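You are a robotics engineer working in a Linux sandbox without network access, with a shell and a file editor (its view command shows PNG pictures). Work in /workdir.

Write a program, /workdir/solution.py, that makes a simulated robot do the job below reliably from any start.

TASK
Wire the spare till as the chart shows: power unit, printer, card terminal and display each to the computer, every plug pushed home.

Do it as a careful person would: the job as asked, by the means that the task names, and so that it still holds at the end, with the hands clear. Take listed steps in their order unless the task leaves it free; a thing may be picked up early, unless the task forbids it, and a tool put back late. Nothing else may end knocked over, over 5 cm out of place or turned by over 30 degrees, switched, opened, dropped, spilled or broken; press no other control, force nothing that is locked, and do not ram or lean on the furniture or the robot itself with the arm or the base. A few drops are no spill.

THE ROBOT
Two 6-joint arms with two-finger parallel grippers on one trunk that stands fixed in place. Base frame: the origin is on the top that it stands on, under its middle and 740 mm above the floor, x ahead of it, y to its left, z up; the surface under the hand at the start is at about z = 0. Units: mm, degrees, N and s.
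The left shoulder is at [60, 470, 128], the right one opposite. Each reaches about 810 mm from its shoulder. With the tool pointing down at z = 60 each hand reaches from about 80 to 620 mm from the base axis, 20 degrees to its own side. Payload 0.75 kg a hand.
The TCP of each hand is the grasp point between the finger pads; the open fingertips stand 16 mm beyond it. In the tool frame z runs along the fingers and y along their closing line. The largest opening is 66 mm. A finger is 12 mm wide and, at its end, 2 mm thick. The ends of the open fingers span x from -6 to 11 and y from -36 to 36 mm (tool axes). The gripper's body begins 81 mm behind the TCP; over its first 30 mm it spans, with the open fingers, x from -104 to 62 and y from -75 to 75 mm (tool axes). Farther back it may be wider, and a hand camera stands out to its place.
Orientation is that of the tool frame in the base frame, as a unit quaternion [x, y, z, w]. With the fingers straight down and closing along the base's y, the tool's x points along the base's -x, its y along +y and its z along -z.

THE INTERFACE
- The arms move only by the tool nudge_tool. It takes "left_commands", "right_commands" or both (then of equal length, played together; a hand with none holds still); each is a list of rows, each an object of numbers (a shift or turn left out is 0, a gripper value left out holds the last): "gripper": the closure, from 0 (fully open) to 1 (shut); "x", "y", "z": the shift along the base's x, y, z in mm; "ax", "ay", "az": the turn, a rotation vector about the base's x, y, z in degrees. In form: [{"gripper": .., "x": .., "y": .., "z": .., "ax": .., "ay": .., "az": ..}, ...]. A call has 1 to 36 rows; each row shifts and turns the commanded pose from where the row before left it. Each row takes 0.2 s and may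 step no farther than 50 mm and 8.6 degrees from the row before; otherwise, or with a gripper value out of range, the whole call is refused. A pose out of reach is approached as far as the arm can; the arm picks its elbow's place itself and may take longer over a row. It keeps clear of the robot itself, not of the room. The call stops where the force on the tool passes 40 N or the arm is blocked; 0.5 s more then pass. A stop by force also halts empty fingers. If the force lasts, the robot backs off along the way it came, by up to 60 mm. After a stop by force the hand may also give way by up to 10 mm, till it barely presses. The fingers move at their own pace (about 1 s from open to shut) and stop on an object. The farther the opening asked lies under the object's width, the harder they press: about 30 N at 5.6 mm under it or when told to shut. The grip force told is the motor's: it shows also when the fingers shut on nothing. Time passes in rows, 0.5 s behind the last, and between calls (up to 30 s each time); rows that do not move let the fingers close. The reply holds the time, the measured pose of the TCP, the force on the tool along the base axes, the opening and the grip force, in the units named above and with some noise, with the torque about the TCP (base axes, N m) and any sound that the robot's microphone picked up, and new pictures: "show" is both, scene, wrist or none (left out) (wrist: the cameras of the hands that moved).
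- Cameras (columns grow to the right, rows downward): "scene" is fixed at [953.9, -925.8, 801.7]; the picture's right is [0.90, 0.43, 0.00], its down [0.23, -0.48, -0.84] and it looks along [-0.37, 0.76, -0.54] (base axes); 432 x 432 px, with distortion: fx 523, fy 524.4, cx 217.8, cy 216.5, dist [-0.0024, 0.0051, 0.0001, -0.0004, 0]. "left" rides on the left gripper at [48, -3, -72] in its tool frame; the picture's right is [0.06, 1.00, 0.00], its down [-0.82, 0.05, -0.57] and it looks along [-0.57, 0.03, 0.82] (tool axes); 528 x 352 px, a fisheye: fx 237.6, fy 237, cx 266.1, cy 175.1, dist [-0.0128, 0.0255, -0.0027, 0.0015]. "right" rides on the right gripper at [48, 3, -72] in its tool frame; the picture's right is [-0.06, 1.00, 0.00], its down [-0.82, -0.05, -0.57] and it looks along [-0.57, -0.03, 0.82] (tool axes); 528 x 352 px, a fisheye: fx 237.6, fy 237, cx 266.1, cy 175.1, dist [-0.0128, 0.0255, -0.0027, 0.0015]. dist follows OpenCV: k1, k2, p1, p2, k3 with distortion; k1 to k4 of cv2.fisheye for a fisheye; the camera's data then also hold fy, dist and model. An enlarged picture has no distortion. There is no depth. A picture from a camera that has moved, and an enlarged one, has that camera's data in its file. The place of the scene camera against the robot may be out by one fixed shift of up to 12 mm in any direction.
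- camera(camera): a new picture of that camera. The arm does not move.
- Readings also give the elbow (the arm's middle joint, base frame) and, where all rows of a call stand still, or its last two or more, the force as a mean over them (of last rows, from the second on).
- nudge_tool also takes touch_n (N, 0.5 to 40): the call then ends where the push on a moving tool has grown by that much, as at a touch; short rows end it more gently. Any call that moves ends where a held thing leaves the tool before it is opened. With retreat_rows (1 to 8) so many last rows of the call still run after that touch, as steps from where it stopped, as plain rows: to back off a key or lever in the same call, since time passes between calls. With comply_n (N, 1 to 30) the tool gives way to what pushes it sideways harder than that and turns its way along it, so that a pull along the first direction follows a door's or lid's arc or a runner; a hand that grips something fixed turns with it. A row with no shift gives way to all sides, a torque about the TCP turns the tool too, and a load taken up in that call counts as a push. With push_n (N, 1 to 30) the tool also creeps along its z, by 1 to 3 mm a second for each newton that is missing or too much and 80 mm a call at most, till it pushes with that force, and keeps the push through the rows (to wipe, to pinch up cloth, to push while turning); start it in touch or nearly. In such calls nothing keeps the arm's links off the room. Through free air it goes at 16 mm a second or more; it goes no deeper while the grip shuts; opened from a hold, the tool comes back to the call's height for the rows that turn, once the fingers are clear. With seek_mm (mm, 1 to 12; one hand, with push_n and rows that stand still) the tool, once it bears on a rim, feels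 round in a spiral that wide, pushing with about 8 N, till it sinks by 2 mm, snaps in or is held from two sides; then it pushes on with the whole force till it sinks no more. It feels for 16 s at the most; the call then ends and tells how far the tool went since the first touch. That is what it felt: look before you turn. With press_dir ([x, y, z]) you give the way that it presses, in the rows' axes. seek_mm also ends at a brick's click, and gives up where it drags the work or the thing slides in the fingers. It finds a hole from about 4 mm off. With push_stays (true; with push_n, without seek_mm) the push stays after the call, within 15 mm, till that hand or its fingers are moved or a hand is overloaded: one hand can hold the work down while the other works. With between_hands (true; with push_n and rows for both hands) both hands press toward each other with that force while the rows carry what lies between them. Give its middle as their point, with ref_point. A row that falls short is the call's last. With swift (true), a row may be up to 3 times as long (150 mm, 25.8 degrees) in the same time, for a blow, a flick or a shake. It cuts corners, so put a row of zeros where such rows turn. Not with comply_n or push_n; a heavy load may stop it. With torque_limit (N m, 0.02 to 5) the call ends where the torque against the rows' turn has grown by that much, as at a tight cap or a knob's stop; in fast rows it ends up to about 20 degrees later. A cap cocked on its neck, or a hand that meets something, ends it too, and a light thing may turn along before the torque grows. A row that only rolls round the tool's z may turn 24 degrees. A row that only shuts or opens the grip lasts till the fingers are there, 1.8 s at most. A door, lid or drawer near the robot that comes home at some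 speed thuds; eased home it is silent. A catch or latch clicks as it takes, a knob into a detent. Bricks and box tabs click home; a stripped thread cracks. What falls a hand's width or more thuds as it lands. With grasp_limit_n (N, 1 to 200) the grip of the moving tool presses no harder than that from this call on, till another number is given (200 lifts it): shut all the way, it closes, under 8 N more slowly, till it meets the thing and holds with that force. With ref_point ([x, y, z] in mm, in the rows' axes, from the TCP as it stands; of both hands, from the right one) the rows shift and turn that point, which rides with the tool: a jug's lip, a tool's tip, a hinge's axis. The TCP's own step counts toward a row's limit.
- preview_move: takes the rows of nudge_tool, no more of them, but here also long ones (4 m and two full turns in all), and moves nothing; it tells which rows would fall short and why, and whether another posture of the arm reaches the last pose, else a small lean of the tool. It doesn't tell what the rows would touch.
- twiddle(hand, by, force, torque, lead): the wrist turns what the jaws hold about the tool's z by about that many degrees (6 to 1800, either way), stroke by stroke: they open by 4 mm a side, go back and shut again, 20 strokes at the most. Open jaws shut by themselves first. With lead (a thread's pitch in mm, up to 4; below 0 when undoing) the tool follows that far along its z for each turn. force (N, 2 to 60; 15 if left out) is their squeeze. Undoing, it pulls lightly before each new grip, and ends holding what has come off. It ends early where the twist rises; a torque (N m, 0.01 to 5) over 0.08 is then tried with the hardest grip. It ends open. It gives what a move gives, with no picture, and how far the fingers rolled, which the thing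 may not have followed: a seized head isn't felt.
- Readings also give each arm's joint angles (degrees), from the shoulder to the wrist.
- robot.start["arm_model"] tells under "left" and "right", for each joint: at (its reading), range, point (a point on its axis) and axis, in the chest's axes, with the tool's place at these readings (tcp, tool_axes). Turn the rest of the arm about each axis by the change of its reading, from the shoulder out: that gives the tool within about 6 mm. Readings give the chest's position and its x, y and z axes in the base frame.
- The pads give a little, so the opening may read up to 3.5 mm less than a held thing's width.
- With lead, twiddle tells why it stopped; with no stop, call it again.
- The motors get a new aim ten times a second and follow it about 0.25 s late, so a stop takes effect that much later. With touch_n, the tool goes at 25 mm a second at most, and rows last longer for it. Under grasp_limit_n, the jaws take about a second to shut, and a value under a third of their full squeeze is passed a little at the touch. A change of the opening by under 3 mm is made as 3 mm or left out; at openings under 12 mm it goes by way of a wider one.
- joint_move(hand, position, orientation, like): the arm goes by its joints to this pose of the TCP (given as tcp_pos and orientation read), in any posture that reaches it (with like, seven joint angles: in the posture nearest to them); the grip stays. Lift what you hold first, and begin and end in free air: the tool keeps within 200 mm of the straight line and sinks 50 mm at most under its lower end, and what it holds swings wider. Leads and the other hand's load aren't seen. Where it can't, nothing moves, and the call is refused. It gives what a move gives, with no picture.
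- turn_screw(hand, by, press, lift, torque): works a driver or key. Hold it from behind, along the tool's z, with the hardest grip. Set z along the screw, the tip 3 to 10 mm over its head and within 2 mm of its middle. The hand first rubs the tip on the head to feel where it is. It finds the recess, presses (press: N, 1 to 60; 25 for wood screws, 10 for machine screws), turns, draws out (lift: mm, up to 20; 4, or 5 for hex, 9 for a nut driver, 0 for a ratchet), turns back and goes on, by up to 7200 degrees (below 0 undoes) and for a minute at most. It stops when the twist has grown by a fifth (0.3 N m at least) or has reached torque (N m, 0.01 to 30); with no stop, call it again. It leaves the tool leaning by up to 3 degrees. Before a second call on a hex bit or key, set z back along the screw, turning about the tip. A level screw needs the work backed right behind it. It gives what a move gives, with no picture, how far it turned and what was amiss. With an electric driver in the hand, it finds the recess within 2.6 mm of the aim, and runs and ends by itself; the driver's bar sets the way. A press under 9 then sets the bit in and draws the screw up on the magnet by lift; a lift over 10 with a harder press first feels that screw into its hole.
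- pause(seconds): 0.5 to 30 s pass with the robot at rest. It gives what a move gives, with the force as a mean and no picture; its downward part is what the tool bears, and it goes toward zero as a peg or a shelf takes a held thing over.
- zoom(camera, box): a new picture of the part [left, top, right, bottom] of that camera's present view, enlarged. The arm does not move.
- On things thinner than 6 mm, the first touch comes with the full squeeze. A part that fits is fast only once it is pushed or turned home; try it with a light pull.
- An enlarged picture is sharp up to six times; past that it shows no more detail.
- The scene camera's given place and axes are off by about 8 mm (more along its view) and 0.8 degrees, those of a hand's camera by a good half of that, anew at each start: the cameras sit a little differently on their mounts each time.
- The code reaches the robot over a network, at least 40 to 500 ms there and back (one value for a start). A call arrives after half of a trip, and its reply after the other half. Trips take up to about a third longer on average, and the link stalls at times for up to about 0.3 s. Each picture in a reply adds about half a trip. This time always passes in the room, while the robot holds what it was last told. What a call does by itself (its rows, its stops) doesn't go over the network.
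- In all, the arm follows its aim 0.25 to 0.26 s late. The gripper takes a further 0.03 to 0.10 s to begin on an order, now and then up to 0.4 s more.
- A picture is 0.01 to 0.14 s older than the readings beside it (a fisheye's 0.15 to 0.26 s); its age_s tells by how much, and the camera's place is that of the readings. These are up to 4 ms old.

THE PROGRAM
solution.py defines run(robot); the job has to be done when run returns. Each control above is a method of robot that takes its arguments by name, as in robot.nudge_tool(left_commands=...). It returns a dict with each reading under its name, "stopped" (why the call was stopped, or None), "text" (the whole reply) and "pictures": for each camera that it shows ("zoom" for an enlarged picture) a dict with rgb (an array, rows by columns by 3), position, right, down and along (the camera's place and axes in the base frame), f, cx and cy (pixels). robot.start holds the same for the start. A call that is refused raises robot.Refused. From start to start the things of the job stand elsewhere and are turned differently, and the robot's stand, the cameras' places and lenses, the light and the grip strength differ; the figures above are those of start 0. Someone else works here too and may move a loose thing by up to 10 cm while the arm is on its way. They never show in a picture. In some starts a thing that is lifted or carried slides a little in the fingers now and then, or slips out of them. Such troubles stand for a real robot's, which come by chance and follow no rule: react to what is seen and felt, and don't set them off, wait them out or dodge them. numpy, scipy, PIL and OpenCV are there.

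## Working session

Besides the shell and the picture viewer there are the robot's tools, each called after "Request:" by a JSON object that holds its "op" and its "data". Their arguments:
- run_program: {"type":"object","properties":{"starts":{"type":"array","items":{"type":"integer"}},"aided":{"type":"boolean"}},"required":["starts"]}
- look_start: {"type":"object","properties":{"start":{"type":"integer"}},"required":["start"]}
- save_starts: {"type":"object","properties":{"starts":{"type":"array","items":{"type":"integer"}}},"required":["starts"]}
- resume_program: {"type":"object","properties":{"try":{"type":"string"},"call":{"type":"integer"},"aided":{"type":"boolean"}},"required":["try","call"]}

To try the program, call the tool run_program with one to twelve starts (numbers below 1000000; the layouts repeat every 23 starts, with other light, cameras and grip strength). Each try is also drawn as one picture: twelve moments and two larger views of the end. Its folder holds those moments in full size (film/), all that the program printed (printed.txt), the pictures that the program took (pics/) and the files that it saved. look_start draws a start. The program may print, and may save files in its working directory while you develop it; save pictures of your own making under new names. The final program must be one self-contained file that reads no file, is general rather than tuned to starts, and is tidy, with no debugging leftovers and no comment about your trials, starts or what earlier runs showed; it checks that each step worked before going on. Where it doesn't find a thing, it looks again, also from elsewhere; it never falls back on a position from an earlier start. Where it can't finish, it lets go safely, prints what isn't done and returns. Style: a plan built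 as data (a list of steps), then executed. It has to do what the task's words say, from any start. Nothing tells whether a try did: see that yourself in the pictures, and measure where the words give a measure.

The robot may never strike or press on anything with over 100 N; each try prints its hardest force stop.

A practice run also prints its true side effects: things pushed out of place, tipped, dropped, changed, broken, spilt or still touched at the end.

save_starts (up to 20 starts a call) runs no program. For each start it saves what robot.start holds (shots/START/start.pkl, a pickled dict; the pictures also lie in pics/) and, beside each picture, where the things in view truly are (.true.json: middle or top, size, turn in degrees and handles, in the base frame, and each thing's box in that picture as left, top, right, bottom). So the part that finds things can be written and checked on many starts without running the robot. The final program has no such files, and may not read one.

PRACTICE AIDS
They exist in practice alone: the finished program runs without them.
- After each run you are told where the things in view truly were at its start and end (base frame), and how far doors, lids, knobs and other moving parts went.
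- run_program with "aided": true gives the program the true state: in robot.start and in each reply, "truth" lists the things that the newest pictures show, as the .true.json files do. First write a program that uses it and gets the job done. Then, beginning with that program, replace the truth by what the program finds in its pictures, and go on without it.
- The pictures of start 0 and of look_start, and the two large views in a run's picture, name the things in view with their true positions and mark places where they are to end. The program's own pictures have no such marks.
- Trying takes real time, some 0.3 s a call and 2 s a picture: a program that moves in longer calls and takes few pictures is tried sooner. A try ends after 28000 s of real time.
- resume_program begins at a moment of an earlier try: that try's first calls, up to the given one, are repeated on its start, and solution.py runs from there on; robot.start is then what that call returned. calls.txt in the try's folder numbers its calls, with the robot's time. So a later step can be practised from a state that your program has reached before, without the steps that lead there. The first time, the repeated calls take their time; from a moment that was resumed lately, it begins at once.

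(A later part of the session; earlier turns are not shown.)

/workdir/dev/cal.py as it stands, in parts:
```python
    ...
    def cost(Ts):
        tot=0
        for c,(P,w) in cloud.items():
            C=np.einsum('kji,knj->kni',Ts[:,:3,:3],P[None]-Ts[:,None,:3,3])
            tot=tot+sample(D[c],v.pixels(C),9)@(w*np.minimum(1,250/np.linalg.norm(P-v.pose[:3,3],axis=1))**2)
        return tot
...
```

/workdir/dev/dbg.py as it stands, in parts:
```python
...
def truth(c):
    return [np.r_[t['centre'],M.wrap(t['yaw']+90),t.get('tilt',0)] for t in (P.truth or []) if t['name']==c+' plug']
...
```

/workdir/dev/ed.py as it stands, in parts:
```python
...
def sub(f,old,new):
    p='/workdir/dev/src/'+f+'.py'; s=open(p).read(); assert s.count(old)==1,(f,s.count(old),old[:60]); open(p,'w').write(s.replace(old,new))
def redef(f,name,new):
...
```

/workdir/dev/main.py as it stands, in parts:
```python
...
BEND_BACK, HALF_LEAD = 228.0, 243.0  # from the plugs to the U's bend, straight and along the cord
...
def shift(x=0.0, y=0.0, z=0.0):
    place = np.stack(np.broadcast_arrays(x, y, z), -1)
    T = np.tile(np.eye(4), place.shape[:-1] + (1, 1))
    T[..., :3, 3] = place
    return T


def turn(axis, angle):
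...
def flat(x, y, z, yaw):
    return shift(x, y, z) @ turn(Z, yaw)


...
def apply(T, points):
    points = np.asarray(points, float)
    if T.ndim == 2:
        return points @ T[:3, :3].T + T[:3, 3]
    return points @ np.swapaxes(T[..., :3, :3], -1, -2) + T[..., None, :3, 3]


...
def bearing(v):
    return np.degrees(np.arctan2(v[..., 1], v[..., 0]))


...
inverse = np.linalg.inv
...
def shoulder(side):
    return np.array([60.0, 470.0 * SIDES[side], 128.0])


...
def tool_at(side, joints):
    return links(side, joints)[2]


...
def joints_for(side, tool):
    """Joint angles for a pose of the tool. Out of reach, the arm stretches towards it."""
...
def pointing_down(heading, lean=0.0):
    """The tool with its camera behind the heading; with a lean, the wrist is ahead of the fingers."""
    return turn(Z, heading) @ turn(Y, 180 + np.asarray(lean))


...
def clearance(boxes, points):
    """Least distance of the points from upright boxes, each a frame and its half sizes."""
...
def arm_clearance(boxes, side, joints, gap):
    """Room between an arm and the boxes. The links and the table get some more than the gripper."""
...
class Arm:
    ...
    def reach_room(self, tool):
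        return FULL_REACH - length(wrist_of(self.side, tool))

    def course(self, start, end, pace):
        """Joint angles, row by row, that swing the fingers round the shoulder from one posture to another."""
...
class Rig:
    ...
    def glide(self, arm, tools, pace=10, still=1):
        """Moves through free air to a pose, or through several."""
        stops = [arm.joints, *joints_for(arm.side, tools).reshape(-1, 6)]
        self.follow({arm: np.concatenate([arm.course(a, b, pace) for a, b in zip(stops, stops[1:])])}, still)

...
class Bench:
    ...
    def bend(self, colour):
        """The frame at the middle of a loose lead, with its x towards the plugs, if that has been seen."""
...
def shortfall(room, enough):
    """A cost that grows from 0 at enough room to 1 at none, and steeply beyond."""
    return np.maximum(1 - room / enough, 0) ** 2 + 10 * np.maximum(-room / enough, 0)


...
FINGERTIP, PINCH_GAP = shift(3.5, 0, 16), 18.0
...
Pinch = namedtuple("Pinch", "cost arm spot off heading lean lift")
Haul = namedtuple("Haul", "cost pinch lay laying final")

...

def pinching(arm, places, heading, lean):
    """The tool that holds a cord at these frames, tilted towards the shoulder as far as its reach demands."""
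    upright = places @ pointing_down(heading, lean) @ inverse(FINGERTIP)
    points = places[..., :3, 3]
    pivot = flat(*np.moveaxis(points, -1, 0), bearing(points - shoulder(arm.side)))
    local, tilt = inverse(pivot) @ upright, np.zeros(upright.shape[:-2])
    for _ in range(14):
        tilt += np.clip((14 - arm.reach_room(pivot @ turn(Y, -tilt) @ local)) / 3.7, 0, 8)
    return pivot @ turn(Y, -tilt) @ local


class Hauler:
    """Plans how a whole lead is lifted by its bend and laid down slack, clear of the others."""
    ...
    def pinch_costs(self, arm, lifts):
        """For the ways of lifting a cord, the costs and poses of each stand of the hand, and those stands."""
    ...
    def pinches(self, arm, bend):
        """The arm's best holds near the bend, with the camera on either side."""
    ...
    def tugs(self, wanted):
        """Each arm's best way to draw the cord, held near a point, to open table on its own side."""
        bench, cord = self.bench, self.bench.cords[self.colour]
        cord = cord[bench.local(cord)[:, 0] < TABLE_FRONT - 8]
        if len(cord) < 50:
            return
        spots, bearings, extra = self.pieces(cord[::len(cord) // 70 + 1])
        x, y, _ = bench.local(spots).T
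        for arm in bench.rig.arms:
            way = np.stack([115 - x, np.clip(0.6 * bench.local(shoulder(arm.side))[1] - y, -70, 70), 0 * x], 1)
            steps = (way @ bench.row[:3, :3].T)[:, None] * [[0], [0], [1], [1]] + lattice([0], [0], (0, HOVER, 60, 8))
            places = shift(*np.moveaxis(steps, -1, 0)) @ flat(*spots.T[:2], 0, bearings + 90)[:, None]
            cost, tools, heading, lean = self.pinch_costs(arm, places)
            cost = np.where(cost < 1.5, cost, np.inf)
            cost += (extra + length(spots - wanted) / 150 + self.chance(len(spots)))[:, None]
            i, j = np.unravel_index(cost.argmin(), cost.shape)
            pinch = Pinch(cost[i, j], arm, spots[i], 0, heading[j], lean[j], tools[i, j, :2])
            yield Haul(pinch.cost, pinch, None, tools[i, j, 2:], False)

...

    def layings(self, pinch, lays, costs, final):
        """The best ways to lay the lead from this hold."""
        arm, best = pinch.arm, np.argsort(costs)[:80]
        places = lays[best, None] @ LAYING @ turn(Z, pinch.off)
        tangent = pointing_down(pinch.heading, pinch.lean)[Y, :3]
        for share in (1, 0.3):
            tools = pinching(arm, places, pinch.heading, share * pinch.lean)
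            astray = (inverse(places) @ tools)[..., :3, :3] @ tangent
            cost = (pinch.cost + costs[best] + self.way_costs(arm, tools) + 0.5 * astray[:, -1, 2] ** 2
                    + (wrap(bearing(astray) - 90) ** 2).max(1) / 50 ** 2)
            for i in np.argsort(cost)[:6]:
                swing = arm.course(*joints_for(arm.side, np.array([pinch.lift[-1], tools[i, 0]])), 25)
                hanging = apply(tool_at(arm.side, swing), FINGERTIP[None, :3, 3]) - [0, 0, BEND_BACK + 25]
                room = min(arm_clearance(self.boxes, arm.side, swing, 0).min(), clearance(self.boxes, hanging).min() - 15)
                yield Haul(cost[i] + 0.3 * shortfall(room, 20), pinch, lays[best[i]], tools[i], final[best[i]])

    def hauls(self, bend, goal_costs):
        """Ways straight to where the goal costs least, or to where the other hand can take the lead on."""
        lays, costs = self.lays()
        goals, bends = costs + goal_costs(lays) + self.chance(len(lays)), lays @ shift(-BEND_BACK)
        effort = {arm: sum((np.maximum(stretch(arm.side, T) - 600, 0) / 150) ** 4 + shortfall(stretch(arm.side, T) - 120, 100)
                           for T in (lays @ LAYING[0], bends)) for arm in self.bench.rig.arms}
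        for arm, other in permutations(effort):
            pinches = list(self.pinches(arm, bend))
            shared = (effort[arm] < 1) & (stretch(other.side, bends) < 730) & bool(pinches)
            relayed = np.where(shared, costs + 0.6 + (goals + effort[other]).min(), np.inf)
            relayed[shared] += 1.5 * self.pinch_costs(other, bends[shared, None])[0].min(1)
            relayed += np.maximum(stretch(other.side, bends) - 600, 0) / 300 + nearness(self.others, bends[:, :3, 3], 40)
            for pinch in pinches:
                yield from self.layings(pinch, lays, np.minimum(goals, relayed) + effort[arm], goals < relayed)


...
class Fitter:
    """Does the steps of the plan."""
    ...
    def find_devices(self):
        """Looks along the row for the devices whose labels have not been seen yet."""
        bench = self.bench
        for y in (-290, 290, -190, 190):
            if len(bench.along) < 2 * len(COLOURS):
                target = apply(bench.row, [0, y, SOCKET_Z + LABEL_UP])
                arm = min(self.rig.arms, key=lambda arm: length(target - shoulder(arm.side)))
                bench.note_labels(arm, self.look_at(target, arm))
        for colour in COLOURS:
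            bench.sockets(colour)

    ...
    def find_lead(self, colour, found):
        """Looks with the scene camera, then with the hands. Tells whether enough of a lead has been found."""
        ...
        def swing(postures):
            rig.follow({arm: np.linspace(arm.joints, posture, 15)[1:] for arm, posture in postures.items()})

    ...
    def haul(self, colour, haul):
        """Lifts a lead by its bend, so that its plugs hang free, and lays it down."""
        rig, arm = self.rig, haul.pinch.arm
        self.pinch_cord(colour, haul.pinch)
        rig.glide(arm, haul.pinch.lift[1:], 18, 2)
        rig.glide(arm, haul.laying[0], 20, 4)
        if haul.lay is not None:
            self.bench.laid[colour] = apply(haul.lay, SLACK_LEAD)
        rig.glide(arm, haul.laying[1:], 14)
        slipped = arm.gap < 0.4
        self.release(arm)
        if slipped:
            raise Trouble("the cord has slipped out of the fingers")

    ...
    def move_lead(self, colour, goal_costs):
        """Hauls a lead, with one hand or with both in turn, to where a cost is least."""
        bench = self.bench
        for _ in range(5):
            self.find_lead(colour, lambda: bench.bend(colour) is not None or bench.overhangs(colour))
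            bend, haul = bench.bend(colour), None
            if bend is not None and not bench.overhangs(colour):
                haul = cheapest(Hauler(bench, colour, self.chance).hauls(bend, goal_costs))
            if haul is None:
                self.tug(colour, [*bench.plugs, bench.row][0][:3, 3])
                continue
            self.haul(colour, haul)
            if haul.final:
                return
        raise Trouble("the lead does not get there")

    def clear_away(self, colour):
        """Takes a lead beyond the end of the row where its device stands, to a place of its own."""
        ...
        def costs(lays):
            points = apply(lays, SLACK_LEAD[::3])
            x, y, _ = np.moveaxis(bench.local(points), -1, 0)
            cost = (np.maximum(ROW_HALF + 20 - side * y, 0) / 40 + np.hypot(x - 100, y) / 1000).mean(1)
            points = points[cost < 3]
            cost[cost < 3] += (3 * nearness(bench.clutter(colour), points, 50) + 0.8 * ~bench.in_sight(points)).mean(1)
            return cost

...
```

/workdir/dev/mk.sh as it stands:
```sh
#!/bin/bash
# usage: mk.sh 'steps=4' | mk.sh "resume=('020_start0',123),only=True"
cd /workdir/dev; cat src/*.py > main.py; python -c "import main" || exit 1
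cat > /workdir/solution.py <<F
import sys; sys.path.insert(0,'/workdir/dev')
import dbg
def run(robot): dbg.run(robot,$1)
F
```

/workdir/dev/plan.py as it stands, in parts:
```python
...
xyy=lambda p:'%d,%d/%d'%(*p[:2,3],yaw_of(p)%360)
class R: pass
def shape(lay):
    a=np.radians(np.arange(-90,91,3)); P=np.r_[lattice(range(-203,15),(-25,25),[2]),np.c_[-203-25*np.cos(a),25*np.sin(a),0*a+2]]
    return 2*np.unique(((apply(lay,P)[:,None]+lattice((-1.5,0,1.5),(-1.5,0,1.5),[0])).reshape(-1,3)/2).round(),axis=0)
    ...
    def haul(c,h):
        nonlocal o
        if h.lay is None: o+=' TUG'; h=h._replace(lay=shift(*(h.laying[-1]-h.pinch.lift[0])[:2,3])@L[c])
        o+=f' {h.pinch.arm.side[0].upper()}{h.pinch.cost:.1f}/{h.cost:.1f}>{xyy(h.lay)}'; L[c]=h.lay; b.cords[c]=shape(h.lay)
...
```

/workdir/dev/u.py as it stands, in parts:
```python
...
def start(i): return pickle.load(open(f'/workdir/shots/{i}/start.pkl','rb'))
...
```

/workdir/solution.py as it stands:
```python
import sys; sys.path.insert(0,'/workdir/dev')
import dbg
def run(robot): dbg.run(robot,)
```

```bash
cd /workdir/dev; cat dbg.py hooks.py ed.py s.py g.sh tops.py pp.py; nproc; free -g
```

```text
"""dev wrapper: logging, checkpoints"""
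import sys,os,pickle,time,traceback,glob,json,numpy as np,cv2
import main as M
np.set_printoptions(precision=1,suppress=True,linewidth=200)
class Proxy:
    def __init__(s,robot,n=0): s._r=robot; s.start=robot.start; s.Refused=robot.Refused; s.n=n; s.last=robot.start; s.truth=None
    def __getattr__(s,name):
        f=getattr(s._r,name)
        def g(**k):
            try: r=f(**k)
            except s.Refused as e: log('REFUSED',name,str(e)[:200]); raise
            s.n+=1
            if 'clock' in r: s.last=r
            if r.get('truth') and r.get('pictures'): s.truth=r['truth']
            if r.get('stopped') or r.get('heard'): log('  !',r.get('stopped') or '',r.get('heard',''))
            return r
        return g
P=None; F=None; OUT=None; LAG=[]; STEP=0
def fmt(a):
    if isinstance(a,np.ndarray) and a.shape==(4,4): return str(np.r_[a[:3,3],M.Rotation.from_matrix(a[:3,:3]).as_euler('xyz',degrees=True)])
    if isinstance(a,M.Arm): return a.side
    if isinstance(a,(float,np.floating)): return '%.2f'%a
    if isinstance(a,(list,tuple)): return '('+' '.join(map(fmt,a))+')'
    return str(a)
def log(*a):
    OUT.write('%d t%.0f '%(P.n,P.last.get('clock',0))+' '.join(' '.join(map(fmt,a)).split())+'\n'); OUT.flush()
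M.DBG=log; M.print=lambda *a:log('PRINT',*a)
def hook(obj,name,before=None,after=None):
    f=getattr(obj,name)
    def g(*a,**k):
        if before: before(*a,**k)
        r=f(*a,**k)
        if after: after(r,*a,**k)
        return r
    g.__name__=name; setattr(obj,name,g)
def saveview(v,name):
    cv2.imwrite(f'w{P.n:04d}_{name}.jpg',np.clip(v.img,0,255).astype(np.uint8)[...,::-1],[cv2.IMWRITE_JPEG_QUALITY,96,cv2.IMWRITE_JPEG_SAMPLING_FACTOR,cv2.IMWRITE_JPEG_SAMPLING_FACTOR_444])
    VIEWS[P.n]=dict(name=name,focal=v.focal,centre=v.centre,pose=v.pose,jpg=open(f'w{P.n:04d}_{name}.jpg','rb').read(),hidden=cv2.imencode('.png',v.hidden)[1]); os.remove(f'w{P.n:04d}_{name}.jpg')
VIEWS={}; CK={}
def checkpoint(what,*args):
    if "haul" in vars(F): return
    r=F.rig.robot; F.rig.robot=None
    CK[P.n]=pickle.dumps((F,STEP,what,args)); F.rig.robot=r; log('CK',what)
def truth(c):
    return [np.r_[t['centre'],M.wrap(t['yaw']+90),t.get('tilt',0)] for t in (P.truth or []) if t['name']==c+' plug']
def holdfmt(h):
    p=M.apply(h,M.PAD[:3,3]); return np.r_[p,np.degrees(np.arctan2(-h[0,2],-h[2,2])),np.degrees(h[1,2]),np.degrees(h[1,0])]
def note(kind):
    def after(r,view,*a,**k):
        if P.n in VIEWS: VIEWS[P.n].setdefault('fits',[]).append((kind,a,r))
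    return after
hook(M.Rig,'hand_view',after=lambda v,rig,arm,box:(saveview(v,arm.side),VIEWS[P.n].update(tool=arm.pose,gap=arm.gap)))
hook(M.Rig,'scene_view',after=lambda v,*a:saveview(v,'scene'))
hook(M.Rig,'follow',before=lambda rig,c,*a:LAG.append({arm.side:[arm.reading] for arm in c}),after=lambda r,rig,c,*a:[LAG[-1][arm.side].extend([arm.reading,arm.aim,np.array(c[arm])[-2:]-arm.offsets,arm.lag.copy(),P.n]) for arm in c])
hook(M,'refine_plug',after=note('plug')); hook(M,'fit_socket',after=note('socket'))
exec(open('/workdir/dev/hooks.py').read())
def run(robot,resume=None,steps=None,only=False,exp=None):
    global P,F,OUT,STEP
    OUT=open('log.txt','w'); P=Proxy(robot); t0=time.time(); c0=time.process_time(); first=0
    try:
        if resume:
            d,n=resume; F,STEP,what,args=pickle.loads(pickle.load(open(glob.glob(f'/workdir/runs/{d}/data.pkl')[0],'rb'))['ck'][n]); P.n=n; F.rig.robot=P; first=STEP
            globals()['ARGS']=args
            if what!='step' and not exp:
                try: getattr(F,what)(*args); first+=1
                except M.Trouble as t: log('PRINT trouble',t); F.let_go()
        else: F=M.Fitter(P)
        for STEP in range(first,0 if only else steps or 21):
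            plan=M.SURVEY+M.wiring_plan(F.snags)
            log('== STEP',STEP,plan[STEP][0]); checkpoint('step')
            if not F.attempt(*plan[STEP]): log('PRINT Not done')
        if exp: exec(open('/workdir/dev/'+exp).read(),{**vars(M),'F':F,'log':log,'truth':truth,'P':P})
        if not only: F.park(*F.rig.arms); F.bench.table_view()
    except Exception: log(traceback.format_exc())
    log('END real %.0f cpu %.0f filled %d'%(time.time()-t0,time.process_time()-c0,len(F.bench.filled)))
    pickle.dump(dict(views=VIEWS,ck=CK,lag=LAG),open('data.pkl','wb'))
xyy=lambda p:np.r_[p[:2,3],M.yaw_of(p)%360].round()
hook(M,'refine_plug',after=lambda r,*a:log('  plugfit',r))
hook(M,'fit_socket',after=lambda r,*a:log('  socketfit',r))
hook(M,'fit_mount',after=lambda r,m,s:log('  mount',M.untwist(M.inverse(m)@r)))
hook(M.Bench,'calibrate',after=lambda r,b:log('  cal',len(b.sightings),b.errors[:18],np.r_[b.row[:2,3],M.yaw_of(b.row)],np.array([y for s,y in b.along.items() if s.device!='computer'])))
hook(M.Bench,'note_leads',after=lambda r,b,v,c,s:log('  survey',c,[xyy(p) for p in b.plugs],[len(x) for x in b.cords.values()]))
hook(M.Fitter,'find_chart',after=lambda r,f,*a:log('  chart',f.bench.chart))
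hook(M.Fitter,'find_lead',after=lambda r,f,c,*a:checkpoint('step'))
hook(M.Fitter,'look_at',before=lambda f,t,*a:log('LOOK',t))
hook(M.Fitter,'pick',before=lambda f,arm,c,p,g:log('PICK',arm,c,xyy(p),np.array(g)))
hook(M.Fitter,'haul',before=lambda f,c,h:log('HAUL',h.pinch.arm,c,h.cost,h.pinch.cost,h.pinch.spot[:2],np.array(h.pinch[3:6]),'to','TUG' if h.lay is None else xyy(h.lay),h.final))
hook(M,'see_hold',after=lambda r,rig,arm,c,*a:log('  hold',holdfmt(r),'gap',arm.gap,truth(c)))
hook(M.Fitter,'put_down',before=lambda f,arm,t:log('PUT',arm,t))
hook(M.Fitter,'plug_in',before=lambda f,arm,s,h:(log('PLUG',arm,s),checkpoint('plug_in',arm,s,h)))
hook(M.Insertion,'withdraw',after=lambda r,i:log('withdraw',r,i.place))
import re
def sub(f,old,new):
    p='/workdir/dev/src/'+f+'.py'; s=open(p).read(); assert s.count(old)==1,(f,s.count(old),old[:60]); open(p,'w').write(s.replace(old,new))
def redef(f,name,new):
    "replace a whole def (method or function)"
    p='/workdir/dev/src/'+f+'.py'; L=open(p).read().split('\n'); I=[i for i,l in enumerate(L) if re.match(r'(    )?def '+re.escape(name)+r'[(,)]',l)]; assert len(I)==1,(name,I); i=I[0]
    ind=len(L[i])-len(L[i].lstrip()); j=i+1
    while j<len(L) and (not L[j].strip() or len(L[j])-len(L[j].lstrip())>ind): j+=1
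    k=j
    while not L[k-1].strip(): k-=1
    L[i:(k if new.strip() else j)]=new.strip('\n').split('\n') if new.strip() else []; open(p,'w').write('\n'.join(L))
import sys,glob,re
for d in sorted(glob.glob('/workdir/runs/'+sys.argv[1]),key=lambda d:(d.split('_start')[0],int(d.split('start')[1]))):
    o=''
    for l in open(d+'/log.txt'):
        w=l.split()
        if len(w)<3: continue
        if w[2]=='==': o+=' |%s:'%w[4]
        elif w[2]=='PICK': o+=w[3][0]
        elif w[2]=='HAUL': o+=w[3][0].upper()
        elif w[2]=='LOOK': o+='?'
        elif w[2]=='withdraw': o+='w'
        elif w[2]=='PLUG': o+='I'
        elif w[2]=='push': f=w[3]; o+=('*'+f if 'snap' in l and '*' not in o.split('I')[-1] else '')
        elif w[2]=='!' and 'stopped' in l: o+='B' if 'blocked' in l else 'F' if 'force' in l else 'S'
        elif w[2]=='PRINT': o+='(%s %s)'%(w[0],'ND' if 'Not done' in l else l.split(': ',1)[-1].strip().replace('the ','')[:26])
        elif w[2].startswith('Traceback'): o+=' CRASH '+l[-200:]
        elif w[2]=='END': o+=' '+' '.join(w[:2]+w[4:5]+w[6:])
    print(d.split('start')[1],re.sub(r' \|\d+:(?= )','',o.replace('0:??????','0:')).replace(' |0:?????? |1: |2:',''))
#!/bin/bash
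# g.sh run from to pattern
awk -v a=$2 -v b=$3 '$1+0>=a && $1+0<=b' /workdir/runs/$1/log.txt | grep -E "${4:-.}" | sed -E 's/ t[0-9]+ / /; s/\[ /[/g; s/ \]/]/g; s/\. / /g' | cut -c1-${5:-150}
from d import *
ims=[]
for a in sys.argv[3:]:
    run,ns=a.split(':'); D=data(run.replace('_','_start')); row=state(D,1e9).bench.row; N=[n for n,d in D['views'].items() if d['name']=='scene' and cv2.imdecode(d['hidden'],0).mean()<.8]
    for x in ns.split(','):
        lo,hi=map(int,(x.split('-')*2)[:2])
        for n in ([min(N,key=lambda n:abs(n-lo))] if lo==hi else [n for n in N if lo<=n<=hi]):
            im=top(view(D['views'][n]),row); cv2.putText(im,run.split('_')[1]+':'+str(n),(5,230),0,1,(255,0,255),2); ims.append(im)
grid(ims,int(sys.argv[1]),'../v/a.png',float(sys.argv[2]))
from d import *
ims=[]
for a in sys.argv[3:]:
    run,ns=a.split(':'); D=data(run.replace('_','_start'))
    for x in ns.split(','):
        lo,hi=map(int,(x.split('-')*2)[:2]); N=[n for n in D['views'] if D['views'][n]['name']!='scene']
        ims+=[pic(D,n) for n in ([max(n for n in N if n<=lo)] if lo==hi else [n for n in N if lo<=n<=hi])]
grid(ims,int(sys.argv[1]),'../v/a.png',float(sys.argv[2]))
2
               total        used        free      shared  buff/cache   available
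Mem:               3           0           3           0           0           3
Swap:              0           0           0
```

```bash
cd /workdir/dev; cat > tmp.py <<'E'
from plan import *
i=9
r=R(); r.start=u.start(i); F=Fitter(r); b=F.bench; T=u.truth(i)
b.row=flat(175,-50,0,180); b.chart=flat(430,0,0,180)
for c,y in zip(COLOURS,(-310,-195,180,300)): b.along[Socket(c,DEVICES[c])]=y
L={}
for c in COLOURS:
    P=np.array([[*t['centre'][:2],(t['yaw']+90)%360] for t in T if t['name']==c+' plug']).mean(0); L[c]=flat(P[0],P[1],0,P[2]); b.cords[c]=shape(L[c]); print(c,xyy(L[c]))
print([ (t['name'],t.get('centre'),t.get('yaw')) for t in T if 'chart' in t['name']])
lay=flat(65,190,0,104); b.cords['green']=shape(lay); b.plugs=[lay@shift(0,s*25,6) for s in (1,-1)]
H=Hauler(b,'green',F.chance); bend=b.bend('green'); print(xyy(bend))
for arm in F.rig.arms:
    print(arm.side,[(round(p.cost,2),p.heading,p.lean) for p in H.pinches(arm,bend)])
    for name,l in (('lift',LIFTING),('up',LIFTING*0+shift(0,0,LIFTING[:,2,3])),('one',LIFTING[:1])):
        print(name,H.pinch_costs(arm,(bend@l)[None])[0].round(1))
E
python tmp.py
```

```text
red 115,-107/90
blue 29,-104/90
yellow 127,98/247
green -7,115/275
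[('wiring chart', [472.0, 43.0, 210.0], -88.0)]
120,-32/104
left [(np.float64(0.28), np.float64(-90.0), np.float64(12.0))]
lift [[22.8 20.7 17.1 20.1  0.3  1.3  9.9 36.8 55.6 49.6 35.2 16.   2.6 12.4 21.2 20.7 23.2 23.6]]
up [[22.8 12.8 19.2 19.6  0.   1.3  9.9 36.8 55.6 49.6 35.2 16.   2.6 20.3 21.2 24.5 15.1 23.6]]
one [[20.4 12.4 10.9 16.   0.   1.3  9.9 36.8 55.6 49.6 35.2 16.   2.6  0.  21.1 15.1  8.8 19.1]]
right [(np.float64(0.28), np.float64(-90.0), np.float64(12.0))]
lift [[18.4 20.3 18.9 19.1  5.8  1.3  9.9 36.8 55.6 49.6 35.2 16.  17.6 16.9 19.  22.  20.7 18.4]]
up [[11.4 10.4 13.8 13.6  0.   1.3  9.9 36.8 55.9 50.  35.3 16.   2.6  0.  19.1 12.9  9.5 15.4]]
one [[11.4 10.4 13.8 13.   0.   1.3  9.9 36.8 55.6 49.6 35.2 16.   2.6  0.  19.  12.9  9.5 15.4]]
```

```bash
cd /workdir/dev; cat >> tmp.py <<'E'
def ml(c,costs):
    hs=sorted(H.hauls(bend,costs),key=lambda h:h.cost)
    for s in ('left','right'):
        print(s,[(round(h.cost,1),xyy(h.lay),h.final) for h in hs if h.pinch.arm.side==s][:5])
    lays,cs=H.lays(); g=cs+costs(lays)
    print([(round(g[i],1),xyy(lays[i])) for i in np.argsort(g)[:100:10]])
F.move_lead=ml; F.clear_away('green')
E
python tmp.py | tail -3 | sed 's/np.float64//g; s/np\.//g'
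```

```text
left [((1.8), '50,170/104', False_), ((1.8), '50,190/104', False_), ((1.8), '50,210/104', False_), ((1.9), '50,190/104', False_), ((1.9), '50,210/104', False_)]
right [((8.9), '274,-450/59', True_), ((8.9), '274,-470/59', True_), ((8.9), '274,-450/59', True_), ((8.9), '274,-470/59', True_), ((8.9), '304,-450/59', True_)]
[((0.9), '274,-450/59'), ((1.0), '289,-430/59'), ((1.0), '319,-470/44'), ((1.0), '334,-450/44'), ((1.1), '304,-450/75'), ((1.1), '289,-470/59'), ((1.1), '214,-590/224'), ((1.1), '364,-630/300'), ((1.1), '304,-450/104'), ((1.1), '274,-510/44')]
```

```bash
cd /workdir/dev; python - <<'E'
from ed import *
redef('e_grips','pinching','''
def within_reach(arm, tools):
    """The poses, tilted about the fingertips towards the shoulder as far as the arm's reach demands."""
    points = (tools @ FINGERTIP)[..., :3, 3]
    pivot = flat(*np.moveaxis(points, -1, 0), bearing(points - shoulder(arm.side)))
    local, tilt = inverse(pivot) @ tools, np.zeros(tools.shape[:-2])
    for _ in range(14):
        tilt += np.clip((14 - arm.reach_room(pivot @ turn(Y, -tilt) @ local)) / 3.7, 0, 8)
    return pivot @ turn(Y, -tilt) @ local


def pinching(arm, places, heading, lean):
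    """The tool's poses to hold a cord at these frames."""
    return within_reach(arm, places @ pointing_down(heading, lean) @ inverse(FINGERTIP))
''')
sub('e_grips','''                swing = arm.course(*joints_for(arm.side, np.array([pinch.lift[-1], tools[i, 0]])), 25)
                hanging = apply(tool_at(arm.side, swing), FINGERTIP[None, :3, 3]) - [0, 0, BEND_BACK + 25]
                room = min(arm_clearance(self.boxes, arm.side, swing, 0).min(), clearance(self.boxes, hanging).min() - 15)
                yield Haul(cost[i] + 0.3 * shortfall(room, 20), pinch, lays[best[i]], tools[i], final[best[i]])
''','''                extra, swing = self.swing(arm, np.array([pinch.lift[-1], tools[i, 0]]))
                yield Haul(cost[i] + extra, pinch, lays[best[i]], swing, tools[i], final[best[i]])
''')
sub('e_grips','''    def layings(self,''','''    def swing(self, arm, ends):
        """The ends of a swing, raised so that the hanging plugs pass over the devices, and its cost."""
        ways = []
        for rise in (0, 40, 80, 120):
            raised = within_reach(arm, shift(z=rise) @ ends)
            joints = arm.course(*joints_for(arm.side, raised), 25)
            plugs = apply(tool_at(arm.side, joints), FINGERTIP[None, :3, 3]) - [0, 0, BEND_BACK + 25]
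            room = min(arm_clearance(self.boxes, arm.side, joints, 0).min(), clearance(self.boxes, plugs).min() - 15)
            ways.append((0.3 * shortfall(room, 20) + rise / 400, raised))
            if room > 20:
                break
        return min(ways, key=lambda way: way[0])

    def layings(self,''')
sub('e_grips','"cost pinch lay laying final"','"cost pinch lay swing laying final"')
sub('e_grips','yield Haul(pinch.cost, pinch, None, tools[i, j, 2:], False)','yield Haul(pinch.cost, pinch, None, tools[i, j, 2:3], tools[i, j, 3:], False)')
sub('f_job','rig.glide(arm, haul.laying[0], 20, 4)','rig.glide(arm, haul.swing, 20, 4)')
sub('f_job','rig.glide(arm, haul.laying[1:], 14)','rig.glide(arm, haul.laying, 14)')
sub('e_grips','def hauls(self, bend, goal_costs):','def hauls(self, bend, goal_costs, relay_cost):')
sub('e_grips','costs + 0.6 + (goals + effort[other]).min()','costs + relay_cost + (goals + effort[other]).min()')
sub('f_job','''        bench = self.bench
        for _ in range(5):
            self.find_lead(colour, lambda: bench.bend''','''        bench, relay_cost = self.bench, 0.6
        for _ in range(5):
            self.find_lead(colour, lambda: bench.bend''')
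sub('f_job','.hauls(bend, goal_costs))','.hauls(bend, goal_costs, relay_cost))')
sub('f_job','''            if haul.final:
                return
''','''            if haul.final:
                return
            relay_cost *= 3
''')
E
./mk.sh; OMP_NUM_THREADS=1 timeout 500 python plan.py 9 20
```

```text
9: L0.1/1.7>65,190/104 R0.3/1.5>274,-450/59 TUG L2.0/2.0>86,168/247 L0.1/2.0>125,190/89 R0.4/1.9>379,-430/75
   b R0.1/1.3>4,-229/240 L0.5/1.6>95,110/300 l(0 0 0 0)comp l(0 -6 0 0)prin
   r R0.1/1.5>124,-170/270 L1.3/2.1>95,210/29 l(0 0 0 0)comp l(0 0 0 0)powe
   g R0.1/1.0>94,-130/44 r(0 0 0 0)disp r(0 0 0 0)comp
   y R0.1/2.7>94,-210/29 r(0 0 0 0)113,-66/23 l(0 2 0 0)comp r(0 0 0 0)card
20: R0.1/2.4>520,-240/255 L0.4/1.4>475,320/0 TUG R1.3/1.3>545,-249/65 R0.1/2.7>520,-240/255 L0.4/1.8>595,340/315
   r TUG L0.8/0.8>557,82/288 L0.3/2.6>490,200/119 R0.2/0.8>505,-360/135 r(0 0 0 0)powe r(0 0 0 0)comp
   b L0.1/1.6>490,200/90 R0.1/1.0>505,-260/150 r(0 -6 0 0)prin r(0 0 0 0)comp
   g L0.1/3.0>505,80/225 l(0 12 10 0)487,-52/180 r(0 8 0 0)comp l(0 0 0 0)disp
   y L0.1/3.1>505,80/240 l(180 37 0 9)487,12/252 l(0 0 0 0)card r(0 12 -10 -9)503,-100/192 r(0 2 0 0)comp
157.70738744735718
```

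Request:
{"op": "run_program", "data": {"starts": [1,2,3,6,9,13,17,20,21,8], "aided": true}}

```text
start 1: the program ran to its end; ended at 1235 s after 832 calls; force stops 0; side effects: none; picture: runs/030_start1/film.png
truly, at the start (base frame, mm): red lead middle [459.0, 217.0, 3.0]; red plug middle [515.0, 109.0, 6.0], turned -147.0 degrees; red plug middle [475.0, 82.0, 6.0], turned -147.0 degrees; blue lead middle [642.0, 111.0, 3.0]; blue plug middle [617.0, -18.0, 6.0], turned 158.0 degrees; blue plug middle [572.0, -1.0, 6.0], turned 158.0 degrees; yellow lead middle [554.0, -330.0, 4.0]; yellow plug middle [526.0, -197.0, 6.0], turned 20.0 degrees; yellow plug middle [483.0, -219.0, 6.0], turned 20.0 degrees; green lead middle [586.0, -346.0, 3.0]; green plug middle [626.0, -220.0, 6.0], turned -7.0 degrees; green plug middle [579.0, -215.0, 6.0], turned -5.0 degrees; wiring chart middle [150.0, 80.0, 210.0], turned 92.0 degrees
truly, at the end (base frame, mm): red lead middle [555.0, -253.0, 18.0]; red plug middle [440.0, -360.0, 35.0], turned 90.0 degrees; red plug middle [440.0, -128.0, 36.0], turned 91.0 degrees; blue lead middle [564.0, -163.0, 16.0]; blue plug middle [441.0, -245.0, 36.0], turned 90.0 degrees; blue plug middle [441.0, -76.0, 36.0], turned 90.0 degrees; yellow lead middle [566.0, 55.0, 18.0]; yellow plug middle [439.0, 130.0, 36.0], turned 90.0 degrees; yellow plug middle [439.0, -24.0, 37.0], turned 90.0 degrees; green lead middle [559.0, 136.0, 16.0]; green plug middle [441.0, 249.0, 35.0], turned 87.0 degrees; green plug middle [441.0, 28.0, 36.0], turned 90.0 degrees

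start 2: the program ran to its end; ended at 1529 s after 897 calls; force stops 0; side effects: none; picture: runs/030_start2/film.png
truly, at the start (base frame, mm): red lead middle [548.0, 146.0, 4.0]; red plug middle [523.0, 16.0, 6.0], turned 158.0 degrees; red plug middle [478.0, 34.0, 6.0], turned 159.0 degrees; blue lead middle [562.0, 225.0, 3.0]; blue plug middle [639.0, 128.0, 6.0], turned -163.0 degrees; blue plug middle [584.0, 84.0, 6.0], turned -160.0 degrees; yellow lead middle [461.0, -224.0, 3.0]; yellow plug middle [515.0, -111.0, 6.0], turned -30.0 degrees; yellow plug middle [474.0, -88.0, 6.0], turned -30.0 degrees; green lead middle [571.0, -316.0, 3.0]; green plug middle [610.0, -189.0, 6.0], turned -6.0 degrees; green plug middle [562.0, -184.0, 6.0], turned -6.0 degrees; wiring chart middle [142.0, -141.0, 210.0], turned 89.0 degrees
truly, at the end (base frame, mm): red lead middle [557.0, -244.0, 16.0]; red plug middle [440.0, -360.0, 36.0], turned 91.0 degrees; red plug middle [440.0, -128.0, 36.0], turned 90.0 degrees; blue lead middle [564.0, -160.0, 14.0]; blue plug middle [441.0, -245.0, 36.0], turned 91.0 degrees; blue plug middle [441.0, -76.0, 35.0], turned 90.0 degrees; yellow lead middle [559.0, 79.0, 22.0]; yellow plug middle [439.0, 130.0, 36.0], turned 90.0 degrees; yellow plug middle [440.0, -24.0, 36.0], turned 90.0 degrees; green lead middle [559.0, 138.0, 16.0]; green plug middle [441.0, 250.0, 36.0], turned 90.0 degrees; green plug middle [442.0, 28.0, 36.0], turned 91.0 degrees

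start 3: the program ran to its end; ended at 2696 s after 1832 calls; force stops 3, the hardest at 50 N; side effects: none; picture: runs/030_start3/film.png
truly, at the start (base frame, mm): red lead middle [459.0, 30.0, 3.0]; red plug middle [511.0, -83.0, 6.0], turned -153.0 degrees; red plug middle [468.0, -105.0, 6.0], turned -153.0 degrees; blue lead middle [600.0, 164.0, 3.0]; blue plug middle [626.0, 34.0, 6.0], turned -179.0 degrees; blue plug middle [578.0, 33.0, 6.0], turned -179.0 degrees; yellow lead middle [475.0, -337.0, 4.0]; yellow plug middle [499.0, -207.0, 6.0], turned -5.0 degrees; yellow plug middle [452.0, -205.0, 6.0], turned 0.0 degrees; green lead middle [545.0, -327.0, 4.0]; green plug middle [619.0, -219.0, 6.0], turned -26.0 degrees; green plug middle [578.0, -198.0, 6.0], turned -19.0 degrees; wiring chart middle [173.0, -184.0, 210.0], turned 77.0 degrees
truly, at the end (base frame, mm): red lead middle [556.0, -302.0, 17.0]; red plug middle [440.0, -410.0, 36.0], turned 91.0 degrees; red plug middle [440.0, -178.0, 35.0], turned 90.0 degrees; blue lead middle [564.0, -211.0, 16.0]; blue plug middle [441.0, -295.0, 36.0], turned 91.0 degrees; blue plug middle [441.0, -126.0, 35.0], turned 90.0 degrees; yellow lead middle [565.0, 7.0, 17.0]; yellow plug middle [439.0, 80.0, 36.0], turned 90.0 degrees; yellow plug middle [439.0, -73.0, 36.0], turned 92.0 degrees; green lead middle [315.0, 563.0, 3.0]; green plug middle [440.0, 501.0, 6.0], turned -109.0 degrees; green plug middle [434.0, 539.0, 6.0], turned -114.0 degrees

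start 6: the program ran to its end; ended at 1266 s after 830 calls; force stops 0; side effects: none; picture: runs/030_start6/film.png
truly, at the start (base frame, mm): red lead middle [465.0, 224.0, 3.0]; red plug middle [478.0, 93.0, 6.0], turned 175.0 degrees; red plug middle [430.0, 97.0, 6.0], turned 175.0 degrees; blue lead middle [497.0, 66.0, 3.0]; blue plug middle [452.0, 21.0, 6.0], turned -152.0 degrees; blue plug middle [410.0, -2.0, 6.0], turned -152.0 degrees; yellow lead middle [464.0, -264.0, 3.0]; yellow plug middle [454.0, -131.0, 6.0], turned 15.0 degrees; yellow plug middle [408.0, -142.0, 6.0], turned 14.0 degrees; green lead middle [422.0, -360.0, 4.0]; green plug middle [470.0, -242.0, 6.0], turned -1.0 degrees; green plug middle [402.0, -221.0, 6.0], turned 0.0 degrees; wiring chart middle [140.0, -137.0, 210.0], turned 96.0 degrees
truly, at the end (base frame, mm): red lead middle [507.0, -244.0, 19.0]; red plug middle [390.0, -360.0, 36.0], turned 90.0 degrees; red plug middle [390.0, -128.0, 36.0], turned 90.0 degrees; blue lead middle [477.0, -160.0, 23.0]; blue plug middle [391.0, -76.0, 36.0], turned 90.0 degrees; blue plug middle [391.0, -245.0, 36.0], turned 90.0 degrees; yellow lead middle [516.0, 52.0, 18.0]; yellow plug middle [389.0, 130.0, 36.0], turned 90.0 degrees; yellow plug middle [389.0, -24.0, 36.0], turned 90.0 degrees; green lead middle [509.0, 139.0, 16.0]; green plug middle [391.0, 250.0, 35.0], turned 90.0 degrees; green plug middle [391.0, 28.0, 36.0], turned 91.0 degrees

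start 9: the program ran to its end; ended at 519 s after 342 calls; force stops 4, the hardest at 81 N; side effects: none; picture: runs/030_start9/film.png
truly, at the start (base frame, mm): red lead middle [115.0, -237.0, 3.0]; red plug middle [91.0, -107.0, 6.0], turned 0.0 degrees; red plug middle [139.0, -107.0, 6.0], turned 0.0 degrees; blue lead middle [29.0, -233.0, 3.0]; blue plug middle [5.0, -104.0, 6.0], turned 0.0 degrees; blue plug middle [53.0, -104.0, 6.0], turned 0.0 degrees; yellow lead middle [146.0, 227.0, 3.0]; yellow plug middle [105.0, 108.0, 6.0], turned 157.0 degrees; yellow plug middle [150.0, 89.0, 6.0], turned 157.0 degrees; green lead middle [-17.0, 244.0, 3.0]; green plug middle [-31.0, 113.0, 6.0], turned -175.0 degrees; green plug middle [17.0, 117.0, 6.0], turned -175.0 degrees; wiring chart middle [472.0, 43.0, 210.0], turned -88.0 degrees
truly, at the end (base frame, mm): red lead middle [115.0, -237.0, 3.0]; red plug middle [91.0, -107.0, 6.0], turned 0.0 degrees; red plug middle [139.0, -107.0, 6.0], turned 0.0 degrees; blue lead middle [-30.0, -203.0, 3.0]; blue plug middle [1.0, -74.0, 6.0], turned -28.0 degrees; blue plug middle [53.0, -99.0, 6.0], turned -19.0 degrees; yellow lead middle [199.0, -588.0, 3.0]; yellow plug middle [267.0, -491.0, 6.0], turned -38.0 degrees; yellow plug middle [244.0, -452.0, 6.0], turned -41.0 degrees; green lead middle [-17.0, 244.0, 3.0]; green plug middle [-31.0, 113.0, 6.0], turned -175.0 degrees; green plug middle [17.0, 117.0, 6.0], turned -175.0 degrees

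start 13: the program ran to its end; ended at 3994 s after 2331 calls; force stops 2, the hardest at 49 N; side effects: spare green lead a on the floor; spare green lead b on the floor; picture: runs/030_start13/film.png
truly, at the start (base frame, mm): red lead middle [464.0, 74.0, 3.0]; red plug middle [526.0, -32.0, 6.0], turned -146.0 degrees; red plug middle [487.0, -59.0, 6.0], turned -146.0 degrees; blue lead middle [636.0, 173.0, 3.0]; blue plug middle [595.0, 48.0, 6.0], turned 152.0 degrees; blue plug middle [553.0, 71.0, 6.0], turned 152.0 degrees; yellow lead middle [522.0, -279.0, 3.0]; yellow plug middle [516.0, -146.0, 6.0], turned 13.0 degrees; yellow plug middle [468.0, -155.0, 6.0], turned 14.0 degrees; green lead middle [584.0, -371.0, 4.0]; green plug middle [621.0, -235.0, 6.0], turned -7.0 degrees; green plug middle [573.0, -250.0, 6.0], turned -12.0 degrees; wiring chart middle [150.0, -180.0, 210.0], turned 96.0 degrees
truly, at the end (base frame, mm): red lead middle [555.0, -253.0, 19.0]; red plug middle [441.0, -360.0, 36.0], turned 90.0 degrees; red plug middle [440.0, -128.0, 37.0], turned 90.0 degrees; blue lead middle [565.0, -166.0, 14.0]; blue plug middle [441.0, -245.0, 36.0], turned 91.0 degrees; blue plug middle [442.0, -78.0, 35.0], turned 85.0 degrees; yellow lead middle [555.0, 94.0, 12.0]; yellow plug middle [495.0, -49.0, 6.0], turned 147.0 degrees; yellow plug middle [439.0, 130.0, 36.0], turned 89.0 degrees; green lead middle [671.0, 265.0, -722.0]; green plug middle [712.0, 172.0, -734.0], turned 56.0 degrees

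start 17: the program ran to its end; ended at 1285 s after 867 calls; force stops 0; side effects: none; picture: runs/030_start17/film.png
truly, at the start (base frame, mm): red lead middle [474.0, 147.0, 3.0]; red plug middle [533.0, 29.0, 6.0], turned -164.0 degrees; red plug middle [487.0, 16.0, 6.0], turned -164.0 degrees; blue lead middle [671.0, 183.0, -1.0]; blue plug middle [629.0, 58.0, 6.0], turned 151.0 degrees; blue plug middle [587.0, 81.0, 6.0], turned 151.0 degrees; yellow lead middle [519.0, -315.0, 4.0]; yellow plug middle [526.0, -181.0, 6.0], turned 3.0 degrees; yellow plug middle [477.0, -188.0, 6.0], turned 10.0 degrees; green lead middle [532.0, -260.0, 3.0]; green plug middle [622.0, -165.0, 6.0], turned -34.0 degrees; green plug middle [583.0, -137.0, 6.0], turned -33.0 degrees; wiring chart middle [184.0, 61.0, 210.0], turned 75.0 degrees
truly, at the end (base frame, mm): red lead middle [558.0, -245.0, 18.0]; red plug middle [441.0, -360.0, 36.0], turned 90.0 degrees; red plug middle [441.0, -128.0, 36.0], turned 90.0 degrees; blue lead middle [564.0, -160.0, 16.0]; blue plug middle [441.0, -245.0, 36.0], turned 91.0 degrees; blue plug middle [441.0, -76.0, 36.0], turned 90.0 degrees; yellow lead middle [565.0, 50.0, 18.0]; yellow plug middle [439.0, 130.0, 36.0], turned 90.0 degrees; yellow plug middle [439.0, -24.0, 36.0], turned 90.0 degrees; green lead middle [560.0, 136.0, 15.0]; green plug middle [442.0, 249.0, 35.0], turned 87.0 degrees; green plug middle [441.0, 28.0, 35.0], turned 91.0 degrees

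start 20: the program ran to its end; ended at 1557 s after 888 calls; force stops 1, the hardest at 40 N; side effects: none; picture: runs/030_start20/film.png
truly, at the start (base frame, mm): red lead middle [462.0, 139.0, 3.0]; red plug middle [508.0, 20.0, 6.0], turned -162.0 degrees; red plug middle [463.0, 5.0, 6.0], turned -162.0 degrees; blue lead middle [515.0, 24.0, 3.0]; blue plug middle [518.0, -108.0, 6.0], turned 171.0 degrees; blue plug middle [470.0, -100.0, 6.0], turned 171.0 degrees; yellow lead middle [458.0, -353.0, 3.0]; yellow plug middle [507.0, -236.0, 6.0], turned -25.0 degrees; yellow plug middle [463.0, -215.0, 6.0], turned -25.0 degrees; green lead middle [635.0, -311.0, 3.0]; green plug middle [621.0, -180.0, 6.0], turned 16.0 degrees; green plug middle [575.0, -193.0, 6.0], turned 16.0 degrees; wiring chart middle [83.0, -176.0, 210.0], turned 39.0 degrees
truly, at the end (base frame, mm): red lead middle [556.0, -299.0, 18.0]; red plug middle [441.0, -410.0, 35.0], turned 92.0 degrees; red plug middle [440.0, -178.0, 35.0], turned 90.0 degrees; blue lead middle [564.0, -212.0, 17.0]; blue plug middle [441.0, -295.0, 36.0], turned 90.0 degrees; blue plug middle [441.0, -126.0, 36.0], turned 90.0 degrees; yellow lead middle [564.0, 15.0, 17.0]; yellow plug middle [439.0, 80.0, 36.0], turned 91.0 degrees; yellow plug middle [439.0, -74.0, 36.0], turned 91.0 degrees; green lead middle [555.0, 100.0, 15.0]; green plug middle [441.0, 200.0, 36.0], turned 90.0 degrees; green plug middle [441.0, -22.0, 36.0], turned 91.0 degrees

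start 21: the program ran to its end; ended at 1630 s after 935 calls; force stops 1, the hardest at 40 N; side effects: none; picture: runs/030_start21/film.png
truly, at the start (base frame, mm): red lead middle [554.0, 326.0, 3.0]; red plug middle [522.0, 198.0, 6.0], turned 156.0 degrees; red plug middle [478.0, 218.0, 6.0], turned 156.0 degrees; blue lead middle [652.0, 174.0, 2.0]; blue plug middle [631.0, 44.0, 6.0], turned 160.0 degrees; blue plug middle [586.0, 60.0, 6.0], turned 160.0 degrees; yellow lead middle [469.0, -161.0, 3.0]; yellow plug middle [503.0, -31.0, 6.0], turned -5.0 degrees; yellow plug middle [456.0, -27.0, 6.0], turned -5.0 degrees; green lead middle [618.0, -192.0, 3.0]; green plug middle [642.0, -62.0, 6.0], turned 0.0 degrees; green plug middle [594.0, -62.0, 6.0], turned 0.0 degrees; wiring chart middle [213.0, 13.0, 210.0], turned 94.0 degrees
truly, at the end (base frame, mm): red lead middle [554.0, -127.0, 19.0]; red plug middle [440.0, -260.0, 35.0], turned 90.0 degrees; red plug middle [442.0, -28.0, 37.0], turned 90.0 degrees; blue lead middle [561.0, -81.0, 17.0]; blue plug middle [441.0, -145.0, 36.0], turned 90.0 degrees; blue plug middle [441.0, 23.0, 35.0], turned 86.0 degrees; yellow lead middle [566.0, 152.0, 17.0]; yellow plug middle [439.0, 230.0, 36.0], turned 89.0 degrees; yellow plug middle [439.0, 76.0, 36.0], turned 90.0 degrees; green lead middle [558.0, 242.0, 15.0]; green plug middle [441.0, 350.0, 36.0], turned 89.0 degrees; green plug middle [441.0, 128.0, 35.0], turned 91.0 degrees

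start 8: the program ran to its end; ended at 2937 s after 1916 calls; force stops 2, the hardest at 50 N; side effects: none; picture: runs/030_start8/film.png
truly, at the start (base frame, mm): red lead middle [572.0, 209.0, 3.0]; red plug middle [518.0, 92.0, 6.0], turned 151.0 degrees; red plug middle [479.0, 113.0, 6.0], turned 144.0 degrees; blue lead middle [639.0, 193.0, 4.0]; blue plug middle [629.0, 61.0, 6.0], turned 167.0 degrees; blue plug middle [582.0, 74.0, 6.0], turned 164.0 degrees; yellow lead middle [553.0, -314.0, 3.0]; yellow plug middle [541.0, -181.0, 6.0], turned 16.0 degrees; yellow plug middle [495.0, -194.0, 6.0], turned 16.0 degrees; green lead middle [519.0, -186.0, 4.0]; green plug middle [583.0, -71.0, 6.0], turned -16.0 degrees; green plug middle [537.0, -58.0, 6.0], turned -16.0 degrees; wiring chart middle [135.0, -19.0, 210.0], turned 88.0 degrees
truly, at the end (base frame, mm): red lead middle [557.0, -244.0, 17.0]; red plug middle [440.0, -360.0, 36.0], turned 91.0 degrees; red plug middle [441.0, -128.0, 35.0], turned 90.0 degrees; blue lead middle [565.0, -165.0, 17.0]; blue plug middle [441.0, -245.0, 36.0], turned 91.0 degrees; blue plug middle [441.0, -78.0, 36.0], turned 86.0 degrees; yellow lead middle [578.0, 79.0, 12.0]; yellow plug middle [439.0, 129.0, 36.0], turned 89.0 degrees; yellow plug middle [484.0, -52.0, 7.0], turned 137.0 degrees; green lead middle [560.0, 139.0, 17.0]; green plug middle [441.0, 249.0, 36.0], turned 89.0 degrees; green plug middle [441.0, 29.0, 36.0], turned 94.0 degrees
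```

```bash
cd /workdir/dev; ls ../runs | tail -12; python s.py '030*'
```

```text
029_start17
029_start3
030_start1
030_start13
030_start17
030_start2
030_start20
030_start21
030_start3
030_start6
030_start8
030_start9
1  |4:RL |5:??RL |6:LLR |7:rI*12.00rI*12.00 |8:LR |9:rI*20.00rI*20.00 |10:L |11:lI*20.00lI*20.00 |12:L |13:llI*12.00rI*16.00 832 t1233 1840 136 filled 8
2  |4:RL |5:RL |6:LR |7:rI*12.00rI*12.00 |8:LR |9:rI*16.00rI*16.00 |10:?L |11:lI*16.00lI*12.00 |12:???LL |13:??l?llI*16.00lrI*12.00 897 t1524 2177 152 filled 8
3  |4:RL |5:RLB(180 stopped in row 23 (left ha)?????????(229 lead is out of sight or ou)?????????L(280 something keeps fingers of)?????????LF(335 stopped in row 5 (left han)(340 ND) |6:LR(382 something keeps fingers of)R |7:rI*12.00rI*12.00 |8:LR |9:rI*16.00rI*20.00 |10:???LF(711 stopped in row 5 (left han)?????????(760 lead is out of sight or ou)?????????(804 lead is out of sight or ou)?????????(848 lead is out of sight or ou)(850 ND) |11:??????????????????L(943 something keeps fingers of)??????????????????(1035 lead is out of sight or ou)?????????(1079 lead is out of sight or ou)?????????(1123 lead is out of sight or ou)?????????(1167 lead is out of sight or ou)(1169 ND) |12:?L |13:lrlI*16.00rr(1380 a plug does not come to li)rrrlrI*20.00 |18:??????????????????LF(1663 stopped in row 5 (left han)??????????????????(1755 lead is out of sight or ou)?????????(1799 lead is out of sight or ou)(1801 ND) 1832 t2695 3285 267 filled 6
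6  |4:RL |5:RL |6:LR |7:rrI*12.00rI*16.00 |8:LR |9:rI*12.00rI*16.00 |10:L |11:lI*16.00lI*20.00 |12:L |13:lrI*16.00lI*16.00 830 t1263 1869 160 filled 8
8  |4:RL |5:RL |6:LR |7:rI*12.00rI*12.00 |8:LR |9:rI*16.00rI*16.00 |10:LFF |11:lI*20.00lI*22.50 |12:??L |13:lllll(786 a plug does not come to li)LllI*16.00rr(964 a plug does not come to li)rrrrr(1117 a plug does not come to li)rrrrr(1267 a plug does not come to li)rrrrr(1419 a plug does not come to li)(1422 ND) |17:rrrrr(1574 a plug does not come to li)rrrrr(1719 a plug does not come to li)rrrrr(1867 a plug does not come to li)(1870 ND) |19:S(1887 stopped in row 5 (left han) 1916 t2933 4210 283 filled 7
 341 t519 665 98 filled 0
13  |4:RL |5:RL |6:L(201 something keeps fingers of)LLR(280 fingers did not get cord a)R(310 fingers did not get cord a)R |7:rI*20.00rI*20.00 |8:LR |9:rI*16.00rI*12.00 |10:??LL |11:??????????????????(724 lead is out of sight or ou)??????????????????(802 lead is out of sight or ou)?????????(841 lead is out of sight or ou)?????????(880 lead is out of sight or ou)?????????(919 lead is out of sight or ou)(921 ND) |12:LF(939 stopped in row 11 (left ha)L |13:lrIF(1027 stopped in row 15 (right h)llI*16.00lrr(1199 a plug does not come to li)rrrrr(1352 a plug does not come to li)rrrrr(1508 a plug does not come to li)rrrrr(1654 a plug does not come to li)(1657 ND) |17:rrrrr(1811 a plug does not come to li)rrrrr(1957 a plug does not come to li)rrrrr(2104 a plug does not come to li)(2107 ND) |18:??????????????????(2185 lead is out of sight or ou)??????????????????(2263 lead is out of sight or ou)?????????(2302 lead is out of sight or ou)(2304 ND) 2331 t3988 4790 324 filled 5
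17  |4:RL |5:RL |6:LLR |7:rI*12.00rI*12.00 |8:LR(402 fingers did not get cord a)R |9:rI*16.00rI*16.00 |10:L |11:lIw*12.00lI*20.00 |12:L |13:lrI*16.00lI*12.00 867 t1283 1905 148 filled 8
20  |4:RL |5:RL |6:LR |7:rI*16.00rI*16.00 |8:LR |9:rI*20.00rI*20.00 |10:L |11:l(505 plug is not in fingers)lI*16.00l??rIFw*12.00 |12:??L |13:lrI*8.00llI*12.00 888 t1549 2246 153 filled 8
21  |2:?? |4:RL |5:RL |6:LL |7:lrI*12.00lI*20.00 |8:LR(380 something keeps fingers of)R(397 something keeps fingers of)R(415 something keeps fingers of)R(430 cord is not where it was s)(433 ND) |9:lllrI*20.00???rI*16.00 |10:???LF(641 stopped in row 3 (left han)???LL |11:lI*20.00lI*16.00 |12:L |13:lI*12.00lI*12.00 935 t1627 2171 181 filled 8
```

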